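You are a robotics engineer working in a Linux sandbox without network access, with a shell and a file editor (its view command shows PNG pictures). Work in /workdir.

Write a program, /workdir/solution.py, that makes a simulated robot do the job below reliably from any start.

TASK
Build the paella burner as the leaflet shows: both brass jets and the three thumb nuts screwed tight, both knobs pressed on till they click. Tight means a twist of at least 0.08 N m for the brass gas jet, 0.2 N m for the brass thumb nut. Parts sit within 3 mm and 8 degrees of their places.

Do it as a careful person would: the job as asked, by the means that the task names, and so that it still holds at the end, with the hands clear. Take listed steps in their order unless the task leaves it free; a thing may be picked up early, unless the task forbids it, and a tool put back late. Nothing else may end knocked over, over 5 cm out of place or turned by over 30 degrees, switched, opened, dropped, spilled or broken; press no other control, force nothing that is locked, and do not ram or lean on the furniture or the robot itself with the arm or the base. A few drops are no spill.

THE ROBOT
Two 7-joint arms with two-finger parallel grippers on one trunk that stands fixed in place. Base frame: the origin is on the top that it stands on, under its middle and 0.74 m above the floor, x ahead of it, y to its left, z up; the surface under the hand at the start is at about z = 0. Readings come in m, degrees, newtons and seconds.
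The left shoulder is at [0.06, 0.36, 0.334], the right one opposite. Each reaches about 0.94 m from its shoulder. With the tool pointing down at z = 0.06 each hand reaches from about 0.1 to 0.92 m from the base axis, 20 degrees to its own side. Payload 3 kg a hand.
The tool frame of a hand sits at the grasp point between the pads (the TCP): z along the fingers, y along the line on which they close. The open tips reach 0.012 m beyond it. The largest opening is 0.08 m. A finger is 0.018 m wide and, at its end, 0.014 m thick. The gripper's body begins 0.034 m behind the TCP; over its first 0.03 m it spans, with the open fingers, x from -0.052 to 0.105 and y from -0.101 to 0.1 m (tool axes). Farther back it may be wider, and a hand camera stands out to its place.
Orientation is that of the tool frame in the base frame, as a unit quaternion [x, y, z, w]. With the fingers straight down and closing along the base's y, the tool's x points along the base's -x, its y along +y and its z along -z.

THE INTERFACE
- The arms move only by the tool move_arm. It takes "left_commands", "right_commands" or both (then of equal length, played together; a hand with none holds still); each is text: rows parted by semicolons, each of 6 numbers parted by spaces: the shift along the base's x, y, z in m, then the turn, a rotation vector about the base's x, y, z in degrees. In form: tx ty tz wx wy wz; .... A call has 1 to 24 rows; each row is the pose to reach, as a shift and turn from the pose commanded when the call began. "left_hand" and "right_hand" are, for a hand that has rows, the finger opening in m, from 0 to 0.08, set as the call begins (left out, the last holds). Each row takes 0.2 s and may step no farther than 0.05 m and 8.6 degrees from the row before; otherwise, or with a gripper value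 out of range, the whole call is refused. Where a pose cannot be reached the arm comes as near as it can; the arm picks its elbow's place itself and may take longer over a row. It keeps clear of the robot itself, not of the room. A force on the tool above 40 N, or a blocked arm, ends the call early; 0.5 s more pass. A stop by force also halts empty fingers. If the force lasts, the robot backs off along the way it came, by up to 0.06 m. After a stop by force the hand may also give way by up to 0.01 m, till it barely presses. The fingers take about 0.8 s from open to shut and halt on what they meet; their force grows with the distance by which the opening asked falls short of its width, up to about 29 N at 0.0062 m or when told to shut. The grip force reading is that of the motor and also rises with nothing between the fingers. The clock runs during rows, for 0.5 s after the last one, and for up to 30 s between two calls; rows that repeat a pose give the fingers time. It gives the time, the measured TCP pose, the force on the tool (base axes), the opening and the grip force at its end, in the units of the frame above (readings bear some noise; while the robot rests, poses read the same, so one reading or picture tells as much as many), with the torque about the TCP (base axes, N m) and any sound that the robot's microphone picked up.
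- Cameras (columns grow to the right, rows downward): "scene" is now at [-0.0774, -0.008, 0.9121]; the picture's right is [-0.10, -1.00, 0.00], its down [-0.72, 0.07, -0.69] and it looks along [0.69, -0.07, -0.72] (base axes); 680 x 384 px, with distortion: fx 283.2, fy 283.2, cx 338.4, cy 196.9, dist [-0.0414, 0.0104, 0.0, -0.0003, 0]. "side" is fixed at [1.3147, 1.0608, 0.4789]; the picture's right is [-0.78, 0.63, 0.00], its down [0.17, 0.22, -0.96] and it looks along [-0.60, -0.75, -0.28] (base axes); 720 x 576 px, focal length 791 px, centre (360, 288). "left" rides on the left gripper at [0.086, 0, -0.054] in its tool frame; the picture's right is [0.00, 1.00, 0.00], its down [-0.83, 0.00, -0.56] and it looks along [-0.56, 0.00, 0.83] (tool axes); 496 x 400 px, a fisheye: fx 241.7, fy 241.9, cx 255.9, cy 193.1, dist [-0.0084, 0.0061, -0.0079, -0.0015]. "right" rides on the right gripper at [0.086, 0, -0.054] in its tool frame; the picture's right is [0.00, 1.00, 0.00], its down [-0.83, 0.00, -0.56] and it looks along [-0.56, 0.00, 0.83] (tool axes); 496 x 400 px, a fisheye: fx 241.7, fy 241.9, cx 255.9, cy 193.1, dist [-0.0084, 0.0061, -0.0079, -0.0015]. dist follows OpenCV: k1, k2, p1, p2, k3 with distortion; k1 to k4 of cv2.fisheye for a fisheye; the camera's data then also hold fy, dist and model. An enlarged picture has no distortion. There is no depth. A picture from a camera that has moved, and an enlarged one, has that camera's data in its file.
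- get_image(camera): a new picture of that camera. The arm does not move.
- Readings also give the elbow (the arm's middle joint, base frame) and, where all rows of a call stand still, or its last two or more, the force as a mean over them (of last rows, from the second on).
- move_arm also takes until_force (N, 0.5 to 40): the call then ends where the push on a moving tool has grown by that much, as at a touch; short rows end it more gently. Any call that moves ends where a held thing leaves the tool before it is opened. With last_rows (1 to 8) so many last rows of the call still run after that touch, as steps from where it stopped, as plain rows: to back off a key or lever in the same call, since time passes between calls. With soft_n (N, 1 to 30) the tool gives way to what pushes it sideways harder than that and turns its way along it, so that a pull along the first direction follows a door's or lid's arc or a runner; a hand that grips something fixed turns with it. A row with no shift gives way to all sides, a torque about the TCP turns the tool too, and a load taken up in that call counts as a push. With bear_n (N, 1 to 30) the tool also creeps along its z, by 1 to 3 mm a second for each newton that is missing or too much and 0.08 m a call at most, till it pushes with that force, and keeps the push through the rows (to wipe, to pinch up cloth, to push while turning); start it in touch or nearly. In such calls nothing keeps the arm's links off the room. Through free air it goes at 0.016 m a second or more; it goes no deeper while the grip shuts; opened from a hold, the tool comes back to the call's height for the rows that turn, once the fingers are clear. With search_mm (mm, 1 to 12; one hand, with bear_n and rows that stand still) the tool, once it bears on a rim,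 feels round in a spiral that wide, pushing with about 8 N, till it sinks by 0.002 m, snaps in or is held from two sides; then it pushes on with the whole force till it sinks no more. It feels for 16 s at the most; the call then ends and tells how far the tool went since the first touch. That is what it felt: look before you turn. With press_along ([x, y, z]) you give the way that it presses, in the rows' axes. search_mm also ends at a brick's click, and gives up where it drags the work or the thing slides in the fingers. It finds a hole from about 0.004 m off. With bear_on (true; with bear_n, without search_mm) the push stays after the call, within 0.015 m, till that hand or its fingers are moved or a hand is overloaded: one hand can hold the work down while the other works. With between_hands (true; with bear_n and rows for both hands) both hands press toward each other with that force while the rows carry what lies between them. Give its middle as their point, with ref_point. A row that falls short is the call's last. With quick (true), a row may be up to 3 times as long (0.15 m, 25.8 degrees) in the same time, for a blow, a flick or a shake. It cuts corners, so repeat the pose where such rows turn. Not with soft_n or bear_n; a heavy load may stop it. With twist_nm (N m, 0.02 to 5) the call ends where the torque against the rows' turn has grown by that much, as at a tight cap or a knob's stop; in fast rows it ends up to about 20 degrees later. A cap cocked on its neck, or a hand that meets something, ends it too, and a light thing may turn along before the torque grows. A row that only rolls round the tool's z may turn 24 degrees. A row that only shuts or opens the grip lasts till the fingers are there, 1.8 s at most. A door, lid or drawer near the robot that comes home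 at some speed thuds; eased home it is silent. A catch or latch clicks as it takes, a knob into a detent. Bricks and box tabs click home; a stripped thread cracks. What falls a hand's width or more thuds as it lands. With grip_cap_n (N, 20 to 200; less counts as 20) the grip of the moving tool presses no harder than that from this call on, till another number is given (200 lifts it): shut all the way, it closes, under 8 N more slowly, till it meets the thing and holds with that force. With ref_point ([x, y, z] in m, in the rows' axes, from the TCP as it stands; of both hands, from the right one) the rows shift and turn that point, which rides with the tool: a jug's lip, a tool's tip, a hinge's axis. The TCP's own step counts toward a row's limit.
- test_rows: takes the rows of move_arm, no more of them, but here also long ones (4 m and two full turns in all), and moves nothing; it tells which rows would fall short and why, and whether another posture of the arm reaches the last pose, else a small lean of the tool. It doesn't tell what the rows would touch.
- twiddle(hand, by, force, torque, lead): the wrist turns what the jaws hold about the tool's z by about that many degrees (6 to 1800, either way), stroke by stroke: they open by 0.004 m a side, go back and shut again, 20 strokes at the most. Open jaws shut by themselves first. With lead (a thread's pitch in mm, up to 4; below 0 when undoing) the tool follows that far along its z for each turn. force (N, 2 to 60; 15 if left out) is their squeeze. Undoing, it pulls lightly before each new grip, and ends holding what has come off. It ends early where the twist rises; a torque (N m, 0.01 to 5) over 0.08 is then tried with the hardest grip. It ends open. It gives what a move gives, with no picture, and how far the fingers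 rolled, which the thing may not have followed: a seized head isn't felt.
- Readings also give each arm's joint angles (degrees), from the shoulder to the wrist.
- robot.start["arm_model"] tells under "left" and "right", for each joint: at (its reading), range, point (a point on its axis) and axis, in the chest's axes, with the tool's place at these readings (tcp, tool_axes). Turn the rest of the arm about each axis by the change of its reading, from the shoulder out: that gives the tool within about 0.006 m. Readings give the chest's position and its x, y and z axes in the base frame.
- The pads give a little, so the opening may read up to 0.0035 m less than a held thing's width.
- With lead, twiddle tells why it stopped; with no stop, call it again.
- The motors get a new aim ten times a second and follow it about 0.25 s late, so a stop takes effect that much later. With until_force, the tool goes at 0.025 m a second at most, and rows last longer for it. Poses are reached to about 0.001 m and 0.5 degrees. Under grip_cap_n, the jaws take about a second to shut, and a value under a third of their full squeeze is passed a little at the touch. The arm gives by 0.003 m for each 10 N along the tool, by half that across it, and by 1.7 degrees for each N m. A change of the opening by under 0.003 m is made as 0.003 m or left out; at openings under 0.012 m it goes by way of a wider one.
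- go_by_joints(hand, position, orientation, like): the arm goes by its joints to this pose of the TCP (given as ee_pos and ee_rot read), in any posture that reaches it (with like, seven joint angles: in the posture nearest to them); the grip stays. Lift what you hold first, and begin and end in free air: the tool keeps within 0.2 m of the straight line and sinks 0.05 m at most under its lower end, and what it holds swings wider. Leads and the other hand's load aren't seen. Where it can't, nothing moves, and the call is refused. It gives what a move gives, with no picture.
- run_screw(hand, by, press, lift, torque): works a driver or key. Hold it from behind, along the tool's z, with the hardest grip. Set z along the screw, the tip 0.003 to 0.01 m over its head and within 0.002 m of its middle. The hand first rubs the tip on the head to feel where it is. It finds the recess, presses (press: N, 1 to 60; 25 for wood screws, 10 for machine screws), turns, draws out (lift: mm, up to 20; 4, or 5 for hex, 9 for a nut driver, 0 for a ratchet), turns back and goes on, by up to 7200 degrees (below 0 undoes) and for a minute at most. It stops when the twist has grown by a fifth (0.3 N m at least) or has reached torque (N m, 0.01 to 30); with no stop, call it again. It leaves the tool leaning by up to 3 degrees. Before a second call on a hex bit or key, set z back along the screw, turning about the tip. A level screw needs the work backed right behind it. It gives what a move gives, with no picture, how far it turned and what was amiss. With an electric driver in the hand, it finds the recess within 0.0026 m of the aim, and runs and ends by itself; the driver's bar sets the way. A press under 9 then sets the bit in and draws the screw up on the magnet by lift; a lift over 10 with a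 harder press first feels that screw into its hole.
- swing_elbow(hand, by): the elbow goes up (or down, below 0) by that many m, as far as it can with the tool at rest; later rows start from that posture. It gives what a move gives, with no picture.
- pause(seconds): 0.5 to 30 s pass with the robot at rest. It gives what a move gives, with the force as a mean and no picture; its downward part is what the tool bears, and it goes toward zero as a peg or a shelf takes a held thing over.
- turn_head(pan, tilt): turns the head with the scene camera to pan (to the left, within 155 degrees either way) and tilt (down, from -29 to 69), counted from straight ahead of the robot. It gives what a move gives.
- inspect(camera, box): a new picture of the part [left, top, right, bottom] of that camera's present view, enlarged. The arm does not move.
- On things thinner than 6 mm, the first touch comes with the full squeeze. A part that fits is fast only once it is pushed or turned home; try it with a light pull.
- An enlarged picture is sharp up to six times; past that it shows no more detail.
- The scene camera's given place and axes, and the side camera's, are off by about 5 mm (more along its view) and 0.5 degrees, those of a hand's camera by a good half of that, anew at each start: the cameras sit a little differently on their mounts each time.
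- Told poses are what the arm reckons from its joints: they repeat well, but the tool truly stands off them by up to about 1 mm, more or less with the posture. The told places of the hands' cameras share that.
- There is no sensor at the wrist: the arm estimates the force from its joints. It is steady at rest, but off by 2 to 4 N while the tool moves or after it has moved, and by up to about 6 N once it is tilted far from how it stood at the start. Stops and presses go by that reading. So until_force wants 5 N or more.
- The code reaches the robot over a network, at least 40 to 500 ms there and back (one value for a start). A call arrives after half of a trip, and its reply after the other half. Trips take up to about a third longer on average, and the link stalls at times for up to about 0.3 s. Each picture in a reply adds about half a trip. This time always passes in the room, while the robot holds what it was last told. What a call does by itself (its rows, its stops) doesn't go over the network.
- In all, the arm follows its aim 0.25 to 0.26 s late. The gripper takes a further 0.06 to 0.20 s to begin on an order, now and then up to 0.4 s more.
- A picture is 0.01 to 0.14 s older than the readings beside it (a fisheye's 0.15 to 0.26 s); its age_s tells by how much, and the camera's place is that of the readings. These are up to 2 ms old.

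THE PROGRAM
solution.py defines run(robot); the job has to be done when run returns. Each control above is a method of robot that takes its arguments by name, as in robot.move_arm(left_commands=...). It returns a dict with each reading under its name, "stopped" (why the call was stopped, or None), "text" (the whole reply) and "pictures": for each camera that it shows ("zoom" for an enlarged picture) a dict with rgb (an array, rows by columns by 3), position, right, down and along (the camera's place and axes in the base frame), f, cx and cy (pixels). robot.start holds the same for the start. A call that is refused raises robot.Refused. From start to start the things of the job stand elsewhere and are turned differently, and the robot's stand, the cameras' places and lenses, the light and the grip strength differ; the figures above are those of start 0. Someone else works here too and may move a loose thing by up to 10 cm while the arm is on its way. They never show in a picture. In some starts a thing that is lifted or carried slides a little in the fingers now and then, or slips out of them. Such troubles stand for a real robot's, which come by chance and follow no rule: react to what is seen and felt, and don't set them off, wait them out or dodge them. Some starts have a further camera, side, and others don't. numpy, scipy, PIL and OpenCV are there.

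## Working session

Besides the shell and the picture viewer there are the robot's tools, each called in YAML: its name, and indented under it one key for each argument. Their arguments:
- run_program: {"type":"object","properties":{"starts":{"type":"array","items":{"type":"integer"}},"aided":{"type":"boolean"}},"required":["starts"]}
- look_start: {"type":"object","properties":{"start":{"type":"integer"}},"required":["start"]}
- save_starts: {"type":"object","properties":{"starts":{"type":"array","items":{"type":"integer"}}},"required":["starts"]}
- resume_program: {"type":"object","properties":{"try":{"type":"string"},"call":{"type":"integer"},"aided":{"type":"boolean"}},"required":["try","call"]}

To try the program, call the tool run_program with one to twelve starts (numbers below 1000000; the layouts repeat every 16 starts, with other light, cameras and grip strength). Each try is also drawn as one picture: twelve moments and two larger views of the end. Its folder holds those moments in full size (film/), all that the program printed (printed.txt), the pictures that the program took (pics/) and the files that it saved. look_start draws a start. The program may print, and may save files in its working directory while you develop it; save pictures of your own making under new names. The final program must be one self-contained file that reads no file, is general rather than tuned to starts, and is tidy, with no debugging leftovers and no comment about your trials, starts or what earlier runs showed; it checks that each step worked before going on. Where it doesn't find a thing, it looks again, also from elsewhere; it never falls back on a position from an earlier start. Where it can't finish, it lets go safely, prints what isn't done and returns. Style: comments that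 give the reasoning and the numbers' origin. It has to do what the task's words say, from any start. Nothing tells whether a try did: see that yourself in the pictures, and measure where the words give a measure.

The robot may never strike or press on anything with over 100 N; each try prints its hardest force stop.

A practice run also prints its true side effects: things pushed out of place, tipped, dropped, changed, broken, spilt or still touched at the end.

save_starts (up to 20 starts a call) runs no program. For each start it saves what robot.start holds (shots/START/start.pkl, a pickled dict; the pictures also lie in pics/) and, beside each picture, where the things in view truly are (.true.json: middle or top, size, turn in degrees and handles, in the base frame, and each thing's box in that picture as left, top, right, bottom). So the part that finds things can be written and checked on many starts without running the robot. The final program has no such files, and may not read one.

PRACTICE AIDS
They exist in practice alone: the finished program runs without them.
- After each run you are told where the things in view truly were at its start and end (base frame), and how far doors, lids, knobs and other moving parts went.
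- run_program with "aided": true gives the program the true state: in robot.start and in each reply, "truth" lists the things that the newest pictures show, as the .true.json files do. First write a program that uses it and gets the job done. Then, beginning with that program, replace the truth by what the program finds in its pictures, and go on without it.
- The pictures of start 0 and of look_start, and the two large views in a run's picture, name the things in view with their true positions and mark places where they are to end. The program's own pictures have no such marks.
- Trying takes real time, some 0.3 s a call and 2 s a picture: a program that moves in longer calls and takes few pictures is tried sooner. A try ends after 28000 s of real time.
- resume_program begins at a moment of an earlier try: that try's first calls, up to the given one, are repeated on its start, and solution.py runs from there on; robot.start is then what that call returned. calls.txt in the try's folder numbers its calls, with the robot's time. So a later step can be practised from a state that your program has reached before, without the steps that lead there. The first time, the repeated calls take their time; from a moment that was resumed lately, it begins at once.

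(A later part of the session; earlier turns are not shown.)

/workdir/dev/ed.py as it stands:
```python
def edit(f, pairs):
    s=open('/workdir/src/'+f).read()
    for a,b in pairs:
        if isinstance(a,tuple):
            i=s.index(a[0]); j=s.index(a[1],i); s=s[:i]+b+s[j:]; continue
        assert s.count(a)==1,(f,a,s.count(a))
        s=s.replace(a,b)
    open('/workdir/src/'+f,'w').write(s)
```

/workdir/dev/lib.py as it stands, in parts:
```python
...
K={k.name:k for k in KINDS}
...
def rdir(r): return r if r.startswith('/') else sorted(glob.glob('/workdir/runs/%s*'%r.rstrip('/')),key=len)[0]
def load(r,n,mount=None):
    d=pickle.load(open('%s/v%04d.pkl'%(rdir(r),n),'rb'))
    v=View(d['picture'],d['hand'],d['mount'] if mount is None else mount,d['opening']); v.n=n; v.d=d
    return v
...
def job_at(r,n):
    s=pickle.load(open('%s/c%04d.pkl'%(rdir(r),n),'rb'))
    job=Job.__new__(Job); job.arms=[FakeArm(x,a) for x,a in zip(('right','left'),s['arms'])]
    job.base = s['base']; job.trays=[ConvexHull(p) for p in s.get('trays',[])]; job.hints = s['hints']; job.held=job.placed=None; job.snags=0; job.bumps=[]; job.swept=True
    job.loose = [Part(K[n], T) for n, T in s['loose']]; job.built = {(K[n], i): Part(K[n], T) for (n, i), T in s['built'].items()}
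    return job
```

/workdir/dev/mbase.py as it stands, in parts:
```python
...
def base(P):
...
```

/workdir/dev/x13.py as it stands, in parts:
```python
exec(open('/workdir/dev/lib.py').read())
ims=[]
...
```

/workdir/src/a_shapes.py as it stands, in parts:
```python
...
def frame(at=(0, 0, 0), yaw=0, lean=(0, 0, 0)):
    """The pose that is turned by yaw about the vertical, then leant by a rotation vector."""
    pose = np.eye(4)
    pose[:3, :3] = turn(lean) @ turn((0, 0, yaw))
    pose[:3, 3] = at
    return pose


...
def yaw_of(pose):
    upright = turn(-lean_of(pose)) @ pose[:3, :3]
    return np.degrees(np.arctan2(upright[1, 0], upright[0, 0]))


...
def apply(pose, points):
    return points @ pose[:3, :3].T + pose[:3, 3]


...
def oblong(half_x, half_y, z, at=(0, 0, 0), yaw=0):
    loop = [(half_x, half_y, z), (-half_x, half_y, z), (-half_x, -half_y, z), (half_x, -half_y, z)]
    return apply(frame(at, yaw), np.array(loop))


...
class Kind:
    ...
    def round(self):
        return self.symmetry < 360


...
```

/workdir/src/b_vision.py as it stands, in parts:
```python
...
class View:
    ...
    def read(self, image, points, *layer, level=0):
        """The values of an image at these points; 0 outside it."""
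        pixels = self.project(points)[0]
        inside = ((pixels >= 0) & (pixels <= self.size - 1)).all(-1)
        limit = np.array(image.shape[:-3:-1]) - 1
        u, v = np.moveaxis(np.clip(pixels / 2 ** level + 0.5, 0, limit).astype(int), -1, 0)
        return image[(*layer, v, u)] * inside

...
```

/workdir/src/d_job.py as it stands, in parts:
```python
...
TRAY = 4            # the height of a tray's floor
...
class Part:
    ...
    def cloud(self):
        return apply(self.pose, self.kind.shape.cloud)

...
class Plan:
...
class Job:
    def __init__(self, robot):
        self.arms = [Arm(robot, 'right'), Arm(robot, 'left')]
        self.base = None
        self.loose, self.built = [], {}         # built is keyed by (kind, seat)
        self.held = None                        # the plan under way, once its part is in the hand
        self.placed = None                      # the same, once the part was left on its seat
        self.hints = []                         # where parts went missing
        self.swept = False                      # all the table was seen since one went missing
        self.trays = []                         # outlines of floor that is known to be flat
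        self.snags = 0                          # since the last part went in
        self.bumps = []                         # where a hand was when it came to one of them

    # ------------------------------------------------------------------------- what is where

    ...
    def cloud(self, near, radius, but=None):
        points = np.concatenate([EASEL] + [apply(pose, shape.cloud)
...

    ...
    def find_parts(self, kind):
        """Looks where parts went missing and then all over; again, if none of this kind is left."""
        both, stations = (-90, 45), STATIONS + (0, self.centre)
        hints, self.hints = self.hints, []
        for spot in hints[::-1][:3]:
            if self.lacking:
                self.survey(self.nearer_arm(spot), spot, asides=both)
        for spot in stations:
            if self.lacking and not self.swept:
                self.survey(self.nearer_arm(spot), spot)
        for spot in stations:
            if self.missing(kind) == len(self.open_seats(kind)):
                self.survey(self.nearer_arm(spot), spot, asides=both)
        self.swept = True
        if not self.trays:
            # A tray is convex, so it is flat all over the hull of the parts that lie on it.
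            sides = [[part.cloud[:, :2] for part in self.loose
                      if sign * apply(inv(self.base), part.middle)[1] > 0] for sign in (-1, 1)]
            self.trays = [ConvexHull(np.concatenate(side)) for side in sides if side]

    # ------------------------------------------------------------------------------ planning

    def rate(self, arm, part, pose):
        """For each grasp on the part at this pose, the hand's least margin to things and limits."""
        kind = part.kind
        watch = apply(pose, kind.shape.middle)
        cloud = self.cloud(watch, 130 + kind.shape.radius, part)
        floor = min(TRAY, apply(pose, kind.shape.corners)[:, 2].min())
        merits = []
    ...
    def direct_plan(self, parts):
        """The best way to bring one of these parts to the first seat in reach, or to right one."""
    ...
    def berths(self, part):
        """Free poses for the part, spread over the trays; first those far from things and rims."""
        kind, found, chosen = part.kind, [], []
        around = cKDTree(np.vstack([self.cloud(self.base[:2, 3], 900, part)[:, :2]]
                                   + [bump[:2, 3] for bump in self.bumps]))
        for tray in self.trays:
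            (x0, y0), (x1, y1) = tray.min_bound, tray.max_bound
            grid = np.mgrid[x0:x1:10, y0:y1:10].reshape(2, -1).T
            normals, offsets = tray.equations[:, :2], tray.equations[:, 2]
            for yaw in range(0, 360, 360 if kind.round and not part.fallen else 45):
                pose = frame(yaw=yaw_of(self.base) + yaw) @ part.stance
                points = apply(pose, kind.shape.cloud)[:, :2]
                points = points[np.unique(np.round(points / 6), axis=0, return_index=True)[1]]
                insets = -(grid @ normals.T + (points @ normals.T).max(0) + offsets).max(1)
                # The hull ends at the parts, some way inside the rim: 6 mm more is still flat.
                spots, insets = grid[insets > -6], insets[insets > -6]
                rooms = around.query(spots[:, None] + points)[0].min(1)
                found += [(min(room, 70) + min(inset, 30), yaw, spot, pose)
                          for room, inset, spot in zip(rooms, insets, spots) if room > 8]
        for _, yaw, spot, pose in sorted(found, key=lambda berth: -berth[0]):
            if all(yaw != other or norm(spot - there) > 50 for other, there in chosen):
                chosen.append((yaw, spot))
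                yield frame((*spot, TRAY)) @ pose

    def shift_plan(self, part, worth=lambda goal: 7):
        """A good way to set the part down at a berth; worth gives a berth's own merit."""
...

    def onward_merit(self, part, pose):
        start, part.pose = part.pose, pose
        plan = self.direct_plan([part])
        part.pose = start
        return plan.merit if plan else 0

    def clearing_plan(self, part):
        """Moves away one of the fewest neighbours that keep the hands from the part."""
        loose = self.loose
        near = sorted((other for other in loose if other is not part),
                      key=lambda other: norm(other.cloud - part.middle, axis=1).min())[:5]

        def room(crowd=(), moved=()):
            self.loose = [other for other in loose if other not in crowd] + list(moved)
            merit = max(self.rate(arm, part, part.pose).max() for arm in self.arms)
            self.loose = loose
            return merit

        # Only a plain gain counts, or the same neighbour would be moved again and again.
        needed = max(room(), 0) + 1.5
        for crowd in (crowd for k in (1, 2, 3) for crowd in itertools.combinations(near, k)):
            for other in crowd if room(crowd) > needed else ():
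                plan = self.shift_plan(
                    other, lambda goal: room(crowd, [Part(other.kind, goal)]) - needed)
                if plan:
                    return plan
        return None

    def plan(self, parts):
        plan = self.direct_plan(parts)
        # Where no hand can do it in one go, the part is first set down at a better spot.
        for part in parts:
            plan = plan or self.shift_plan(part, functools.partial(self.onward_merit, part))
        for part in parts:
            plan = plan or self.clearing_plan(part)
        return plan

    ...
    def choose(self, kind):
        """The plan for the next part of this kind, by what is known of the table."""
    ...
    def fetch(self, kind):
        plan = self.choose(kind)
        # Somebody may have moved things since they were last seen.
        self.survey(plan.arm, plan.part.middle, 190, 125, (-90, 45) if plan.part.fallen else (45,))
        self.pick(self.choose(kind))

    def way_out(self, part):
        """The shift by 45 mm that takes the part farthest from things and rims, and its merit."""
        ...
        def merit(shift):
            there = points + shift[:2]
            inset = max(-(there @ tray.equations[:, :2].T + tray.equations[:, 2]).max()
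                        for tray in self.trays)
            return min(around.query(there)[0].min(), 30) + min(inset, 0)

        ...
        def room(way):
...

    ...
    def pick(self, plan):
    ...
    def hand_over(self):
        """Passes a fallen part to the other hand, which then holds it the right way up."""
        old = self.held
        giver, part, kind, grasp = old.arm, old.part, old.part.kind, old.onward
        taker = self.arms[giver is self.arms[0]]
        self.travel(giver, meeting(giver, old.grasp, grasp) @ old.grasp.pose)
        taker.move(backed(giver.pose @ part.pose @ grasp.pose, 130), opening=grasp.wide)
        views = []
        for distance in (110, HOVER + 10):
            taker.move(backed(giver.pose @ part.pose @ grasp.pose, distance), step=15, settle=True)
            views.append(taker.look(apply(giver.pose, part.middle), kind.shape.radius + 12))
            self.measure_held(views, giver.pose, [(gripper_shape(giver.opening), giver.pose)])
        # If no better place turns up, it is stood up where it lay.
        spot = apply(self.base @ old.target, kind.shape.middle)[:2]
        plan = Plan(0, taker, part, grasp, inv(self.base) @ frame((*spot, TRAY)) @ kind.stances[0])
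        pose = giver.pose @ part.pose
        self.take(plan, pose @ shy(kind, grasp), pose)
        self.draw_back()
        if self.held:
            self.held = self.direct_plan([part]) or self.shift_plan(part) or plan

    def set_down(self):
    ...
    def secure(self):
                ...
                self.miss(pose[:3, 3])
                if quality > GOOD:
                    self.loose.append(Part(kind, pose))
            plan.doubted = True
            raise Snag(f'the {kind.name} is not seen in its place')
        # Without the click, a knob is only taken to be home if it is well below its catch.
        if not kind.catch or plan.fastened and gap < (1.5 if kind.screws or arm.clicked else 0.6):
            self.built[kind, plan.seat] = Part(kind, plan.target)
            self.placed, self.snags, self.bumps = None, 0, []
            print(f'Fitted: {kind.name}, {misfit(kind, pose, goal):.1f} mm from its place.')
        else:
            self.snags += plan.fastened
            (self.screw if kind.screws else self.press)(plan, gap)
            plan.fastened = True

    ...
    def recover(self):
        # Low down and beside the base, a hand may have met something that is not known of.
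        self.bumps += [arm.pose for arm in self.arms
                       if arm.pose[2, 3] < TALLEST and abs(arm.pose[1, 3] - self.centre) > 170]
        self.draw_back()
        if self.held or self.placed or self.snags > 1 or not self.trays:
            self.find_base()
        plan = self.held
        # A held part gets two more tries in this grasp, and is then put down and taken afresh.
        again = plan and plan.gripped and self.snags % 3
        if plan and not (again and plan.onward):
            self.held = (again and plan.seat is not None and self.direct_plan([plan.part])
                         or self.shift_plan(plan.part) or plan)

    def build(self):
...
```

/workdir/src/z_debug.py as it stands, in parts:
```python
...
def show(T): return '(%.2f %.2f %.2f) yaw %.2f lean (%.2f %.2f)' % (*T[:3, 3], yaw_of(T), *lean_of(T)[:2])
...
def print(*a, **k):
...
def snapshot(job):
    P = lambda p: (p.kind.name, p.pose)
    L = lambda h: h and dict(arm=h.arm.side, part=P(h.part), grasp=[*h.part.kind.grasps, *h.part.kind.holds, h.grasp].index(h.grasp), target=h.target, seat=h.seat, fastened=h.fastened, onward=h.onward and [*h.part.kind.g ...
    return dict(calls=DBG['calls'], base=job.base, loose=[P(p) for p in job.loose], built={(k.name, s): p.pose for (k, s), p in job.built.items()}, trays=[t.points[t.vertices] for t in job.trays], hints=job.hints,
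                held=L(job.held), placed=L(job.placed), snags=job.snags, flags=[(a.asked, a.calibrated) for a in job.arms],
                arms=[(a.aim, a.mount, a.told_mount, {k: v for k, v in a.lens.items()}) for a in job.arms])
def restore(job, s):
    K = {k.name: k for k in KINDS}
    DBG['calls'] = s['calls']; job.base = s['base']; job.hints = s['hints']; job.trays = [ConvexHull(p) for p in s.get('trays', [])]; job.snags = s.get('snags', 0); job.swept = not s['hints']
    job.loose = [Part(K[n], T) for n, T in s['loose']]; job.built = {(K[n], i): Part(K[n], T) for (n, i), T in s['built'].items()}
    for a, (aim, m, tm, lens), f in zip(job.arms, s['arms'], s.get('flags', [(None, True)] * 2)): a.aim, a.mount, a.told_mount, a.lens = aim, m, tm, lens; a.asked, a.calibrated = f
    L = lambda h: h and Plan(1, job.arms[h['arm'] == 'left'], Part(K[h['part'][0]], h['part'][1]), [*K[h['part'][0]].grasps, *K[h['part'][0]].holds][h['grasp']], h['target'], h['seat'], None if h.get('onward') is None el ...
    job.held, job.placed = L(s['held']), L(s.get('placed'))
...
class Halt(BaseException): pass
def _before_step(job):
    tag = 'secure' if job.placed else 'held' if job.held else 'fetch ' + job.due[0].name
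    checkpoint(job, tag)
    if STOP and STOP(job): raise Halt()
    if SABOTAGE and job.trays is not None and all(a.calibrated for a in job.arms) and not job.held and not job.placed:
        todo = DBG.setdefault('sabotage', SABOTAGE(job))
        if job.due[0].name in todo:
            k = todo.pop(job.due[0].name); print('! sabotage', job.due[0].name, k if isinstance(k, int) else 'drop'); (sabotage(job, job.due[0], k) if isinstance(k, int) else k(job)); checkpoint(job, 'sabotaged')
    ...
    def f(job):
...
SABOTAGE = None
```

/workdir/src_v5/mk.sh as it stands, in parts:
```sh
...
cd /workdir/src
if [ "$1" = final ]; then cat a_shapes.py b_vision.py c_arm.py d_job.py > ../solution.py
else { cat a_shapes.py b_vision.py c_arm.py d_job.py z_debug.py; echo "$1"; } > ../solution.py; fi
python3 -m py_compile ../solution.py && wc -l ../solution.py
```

View /workdir/dev/m.png

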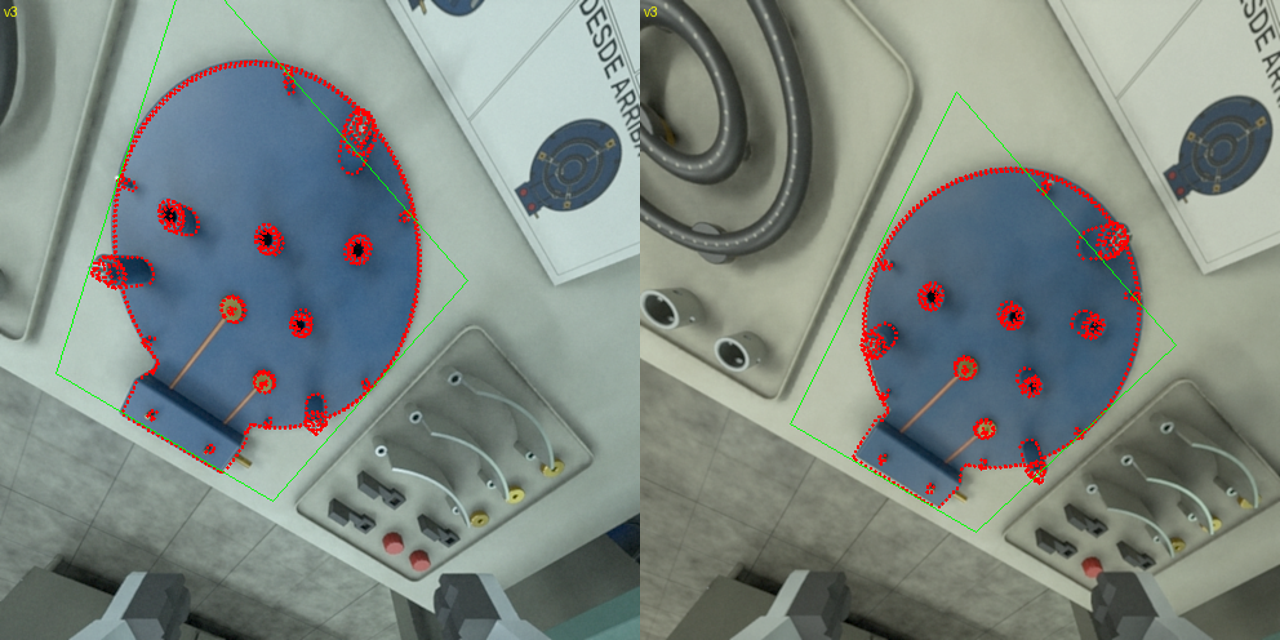

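```bash
cd /workdir/src; python3 - <<'E'
exec(open('/workdir/dev/ed.py').read())
edit('d_job.py',[
("        self.trays = []                         # outlines of floor that is known to be flat\n",
 "        self.floors = []                        # (outline, height) of what is known to be flat\n"),
("""        self.bumps = []                         # where a hand was when it came to one of them
""","""        self.bumps = []                         # where a hand was when it came to one of them
        self.cleared = []                       # the parts that were moved aside since then
"""),
(("        if not self.trays:\n","    # ------------------------------------------------------------------------------ planning"),
'''        if not self.floors:
            # The table is bare around the disc, where both hands reach it. A tray is convex, so
            # it is flat all over the hull of the parts that lie on it.
            self.floors = [(ConvexHull(oblong(145, 145, 0, self.base[:3, 3])[:, :2]), 0)]
            for sign in (-1, 1):
                side = [part.cloud[:, :2] for part in self.loose
                        if sign * apply(inv(self.base), part.middle)[1] > 0]
                self.floors += [(ConvexHull(np.concatenate(side)), TRAY)] if side else []

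'''),
('"""Free poses for the part, spread over the trays; first those far from things and rims."""','"""Free poses for the part, spread over the floors; first those far from things and rims."""'),
("""        for tray in self.trays:
            (x0, y0), (x1, y1) = tray.min_bound, tray.max_bound
""","""        for outline, height in self.floors:
            (x0, y0), (x1, y1) = outline.min_bound, outline.max_bound
"""),
("tray.equations[:, :2], tray.equations[:, 2]\n","outline.equations[:, :2], outline.equations[:, 2]\n"),
("pose = frame(yaw=yaw_of(self.base) + yaw) @ part.stance","pose = frame((0, 0, height), yaw_of(self.base) + yaw) @ part.stance"),
("yield frame((*spot, TRAY)) @ pose","yield frame((*spot, 0)) @ pose"),
(("    def onward_merit(","    def clearing_plan("),'''    def detour_plan(self, part):
        """A way to set the part down where a hand can take it on to its seat."""
        def onward(pose):
            held, start = self.held, part.pose
            self.held, part.pose = None, pose
            plan = self.direct_plan([part])
            self.held, part.pose = held, start
            return plan.merit if plan else 0

        return self.shift_plan(part, onward)

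'''),
("""        near = sorted((other for other in loose if other is not part),
""","""        near = sorted((other for other in loose if other not in (part, *self.cleared)),
"""),
(("        # Only a plain gain counts,","    def plan(self, parts):"),'''        needed, enough = max(room(), 0) + 1.5, []
        for crowd in (crowd for k in (1, 2, 3) for crowd in itertools.combinations(near, k)):
            if any(fewer <= set(crowd) for fewer in enough) or room(crowd) < needed:
                continue
            enough.append(set(crowd))
            for other in crowd:
                plan = self.shift_plan(
                    other, lambda goal: room(crowd, [Part(other.kind, goal)]) - needed)
                if plan:
                    return plan
        return None

'''),
("plan = plan or self.shift_plan(part, functools.partial(self.onward_merit, part))","plan = plan or self.detour_plan(part)"),
("        self.pick(self.choose(kind))\n","""        plan = self.choose(kind)
        self.pick(plan)
        self.cleared.append(plan.part)
"""),
("""            inset = max(-(there @ tray.equations[:, :2].T + tray.equations[:, 2]).max()
                        for tray in self.trays)
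""","""            inset = max(-(there @ outline.equations[:, :2].T + outline.equations[:, 2]).max()
                        for outline, _ in self.floors)
"""),
("            self.held = self.direct_plan([part]) or self.shift_plan(part) or plan\n",
 "            self.held = (self.direct_plan([part]) or self.detour_plan(part)\n                         or self.shift_plan(part) or plan)\n"),
("self.placed, self.snags, self.bumps = None, 0, []","self.placed, self.snags, self.bumps, self.cleared = None, 0, [], []"),
("self.snags > 1 or not self.trays:","self.snags > 1 or not self.floors:"),
("                         or self.shift_plan(plan.part) or plan)\n","                         or self.detour_plan(plan.part) or self.shift_plan(plan.part) or plan)\n"),
("# the parts that were moved aside since then","# parts lifted since then: none is moved aside twice"),
])
edit('z_debug.py',[
("trays=[t.points[t.vertices] for t in job.trays]","floors=[(t.points[t.vertices], h) for t, h in job.floors]"),
("job.trays = [ConvexHull(p) for p in s.get('trays', [])]","job.floors = [(ConvexHull(p), h) for p, h in s.get('floors', [])] or [(ConvexHull(oblong(145, 145, 0, s['base'][:3, 3])[:, :2]), 0)] + [(ConvexHull(p), 4) for p in s['trays']]"),
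("if SABOTAGE and job.trays is not None and","if SABOTAGE and"),
])
s=open('/workdir/dev/lib.py').read()
s=s.replace("job.trays=[ConvexHull(p) for p in s.get('trays',[])]","job.cleared=[]; job.floors = [(ConvexHull(p), h) for p, h in s.get('floors', [])] or [(ConvexHull(oblong(145, 145, 0, s['base'][:3, 3])[:, :2]), 0)] + [(ConvexHull(p), 4) for p in s.get('trays',[])]")
open('/workdir/dev/lib.py','w').write(s)
E
grep -n 'trays' d_job.py; cd ..; cat > dev/x12.py <<'E'
exec(open('/workdir/dev/lib.py').read())
def P(job,p): return p and (p.part.kind.name,p.arm.side,round(p.merit,1),show(job.base@p.target),bool(p.onward))
def at(r,n):
    cs=sorted(int(f[-8:-4]) for f in glob.glob(rdir(r)+'/c*.pkl')); c=min(cs,key=lambda c:abs(c-n)); return job_at(r,c),c
job,c=at('034_start1',180); s=pickle.load(open(rdir('034_start1')+'/c%04d.pkl'%c,'rb')); h=s['held']; kind=K['jet']
part=Part(kind,h['part'][1]); job.held=Plan(1,job.arms[h['arm']=='left'],part,[*kind.grasps,*kind.holds][h['grasp']],h['target'])
t=time.time(); print(c,h['arm'],P(job,job.direct_plan([part])),P(job,job.detour_plan(part)),'%.1fs'%(time.time()-t))
for r,n,name in (('034_start1',190,'jet'),('034_start3',737,'wind guard')):
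    job,c=at(r,n); parts=[p for p in job.loose if p.kind is K[name]]
    t=time.time(); print(r,c,len(parts),P(job,job.plan(parts)),'%.1fs'%(time.time()-t),[job.way_out(p) for p in parts])
E
python3 dev/x12.py; ls runs/034_start3/c06[6-9]* runs/034_start3/c07[0-4]*
```

```text
806:            # The trays lie to either side of the base.
182 left None ('jet', 'left', np.float64(1.1), '(373.96 -199.80 -0.00) yaw -160.49 lean (0.00 0.00)', False) 1.4s
034_start1 189 1 ('jet', 'left', np.float64(1.1), '(373.96 -199.80 -0.00) yaw -160.49 lean (0.00 0.00)', False) 1.7s [(np.float64(26.26825102587647), array([-45.,   0.,   0.]))]
034_start3 737 2 None 6.7s [(np.float64(19.901798091218584), array([42.29, 15.39,  0.  ])), (np.float64(-11.66129993544238), array([42.29, 15.39,  0.  ]))]
runs/034_start3/c0667.pkl
runs/034_start3/c0670.pkl
runs/034_start3/c0681.pkl
runs/034_start3/c0732.pkl
runs/034_start3/c0737.pkl
runs/034_start3/c0746.pkl
```

```bash
cd /workdir/src; ls -la; wc -l *.py; cat mk.sh; ls /workdir/runs | tail -20
```

```text
total 128
drwxr-xr-x  2 agent agent  4096 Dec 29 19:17 .
drwxr-xr-x 14 agent agent  4096 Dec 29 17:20 ..
-rw-r--r--  1 agent agent 17012 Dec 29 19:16 a_shapes.py
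-rw-r--r--  1 agent agent 13823 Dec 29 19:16 b_vision.py
-rw-r--r--  1 agent agent  9620 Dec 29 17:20 c_arm.py
-rw-r--r--  1 agent agent 44263 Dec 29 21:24 d_job.py
-rwxr-xr-x  1 agent agent   357 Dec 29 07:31 mk.sh
-rw-r--r--  1 agent agent   281 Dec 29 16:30 sab1.txt
-rw-r--r--  1 agent agent   375 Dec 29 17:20 sab2.txt
-rw-r--r--  1 agent agent   442 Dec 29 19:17 sab3.txt
-rw-r--r--  1 agent agent 10441 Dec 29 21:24 z_debug.py
  363 a_shapes.py
  253 b_vision.py
  189 c_arm.py
  882 d_job.py
  146 z_debug.py
 1833 total
#!/bin/bash
# mk.sh 'extra python'  -> development build;  mk.sh final -> the program alone
cd /workdir/src
if [ "$1" = final ]; then cat a_shapes.py b_vision.py c_arm.py d_job.py > ../solution.py
else { cat a_shapes.py b_vision.py c_arm.py d_job.py z_debug.py; echo "$1"; } > ../solution.py; fi
python3 -m py_compile ../solution.py && wc -l ../solution.py
031_start7
032_start2
032_start4
032_start5
032_start6
032_start8
032_start9
033_start1
033_start10
033_start11
033_start12
033_start13
033_start14
033_start3
033_start7
034_start1
034_start11
034_start13
034_start14
034_start3
```

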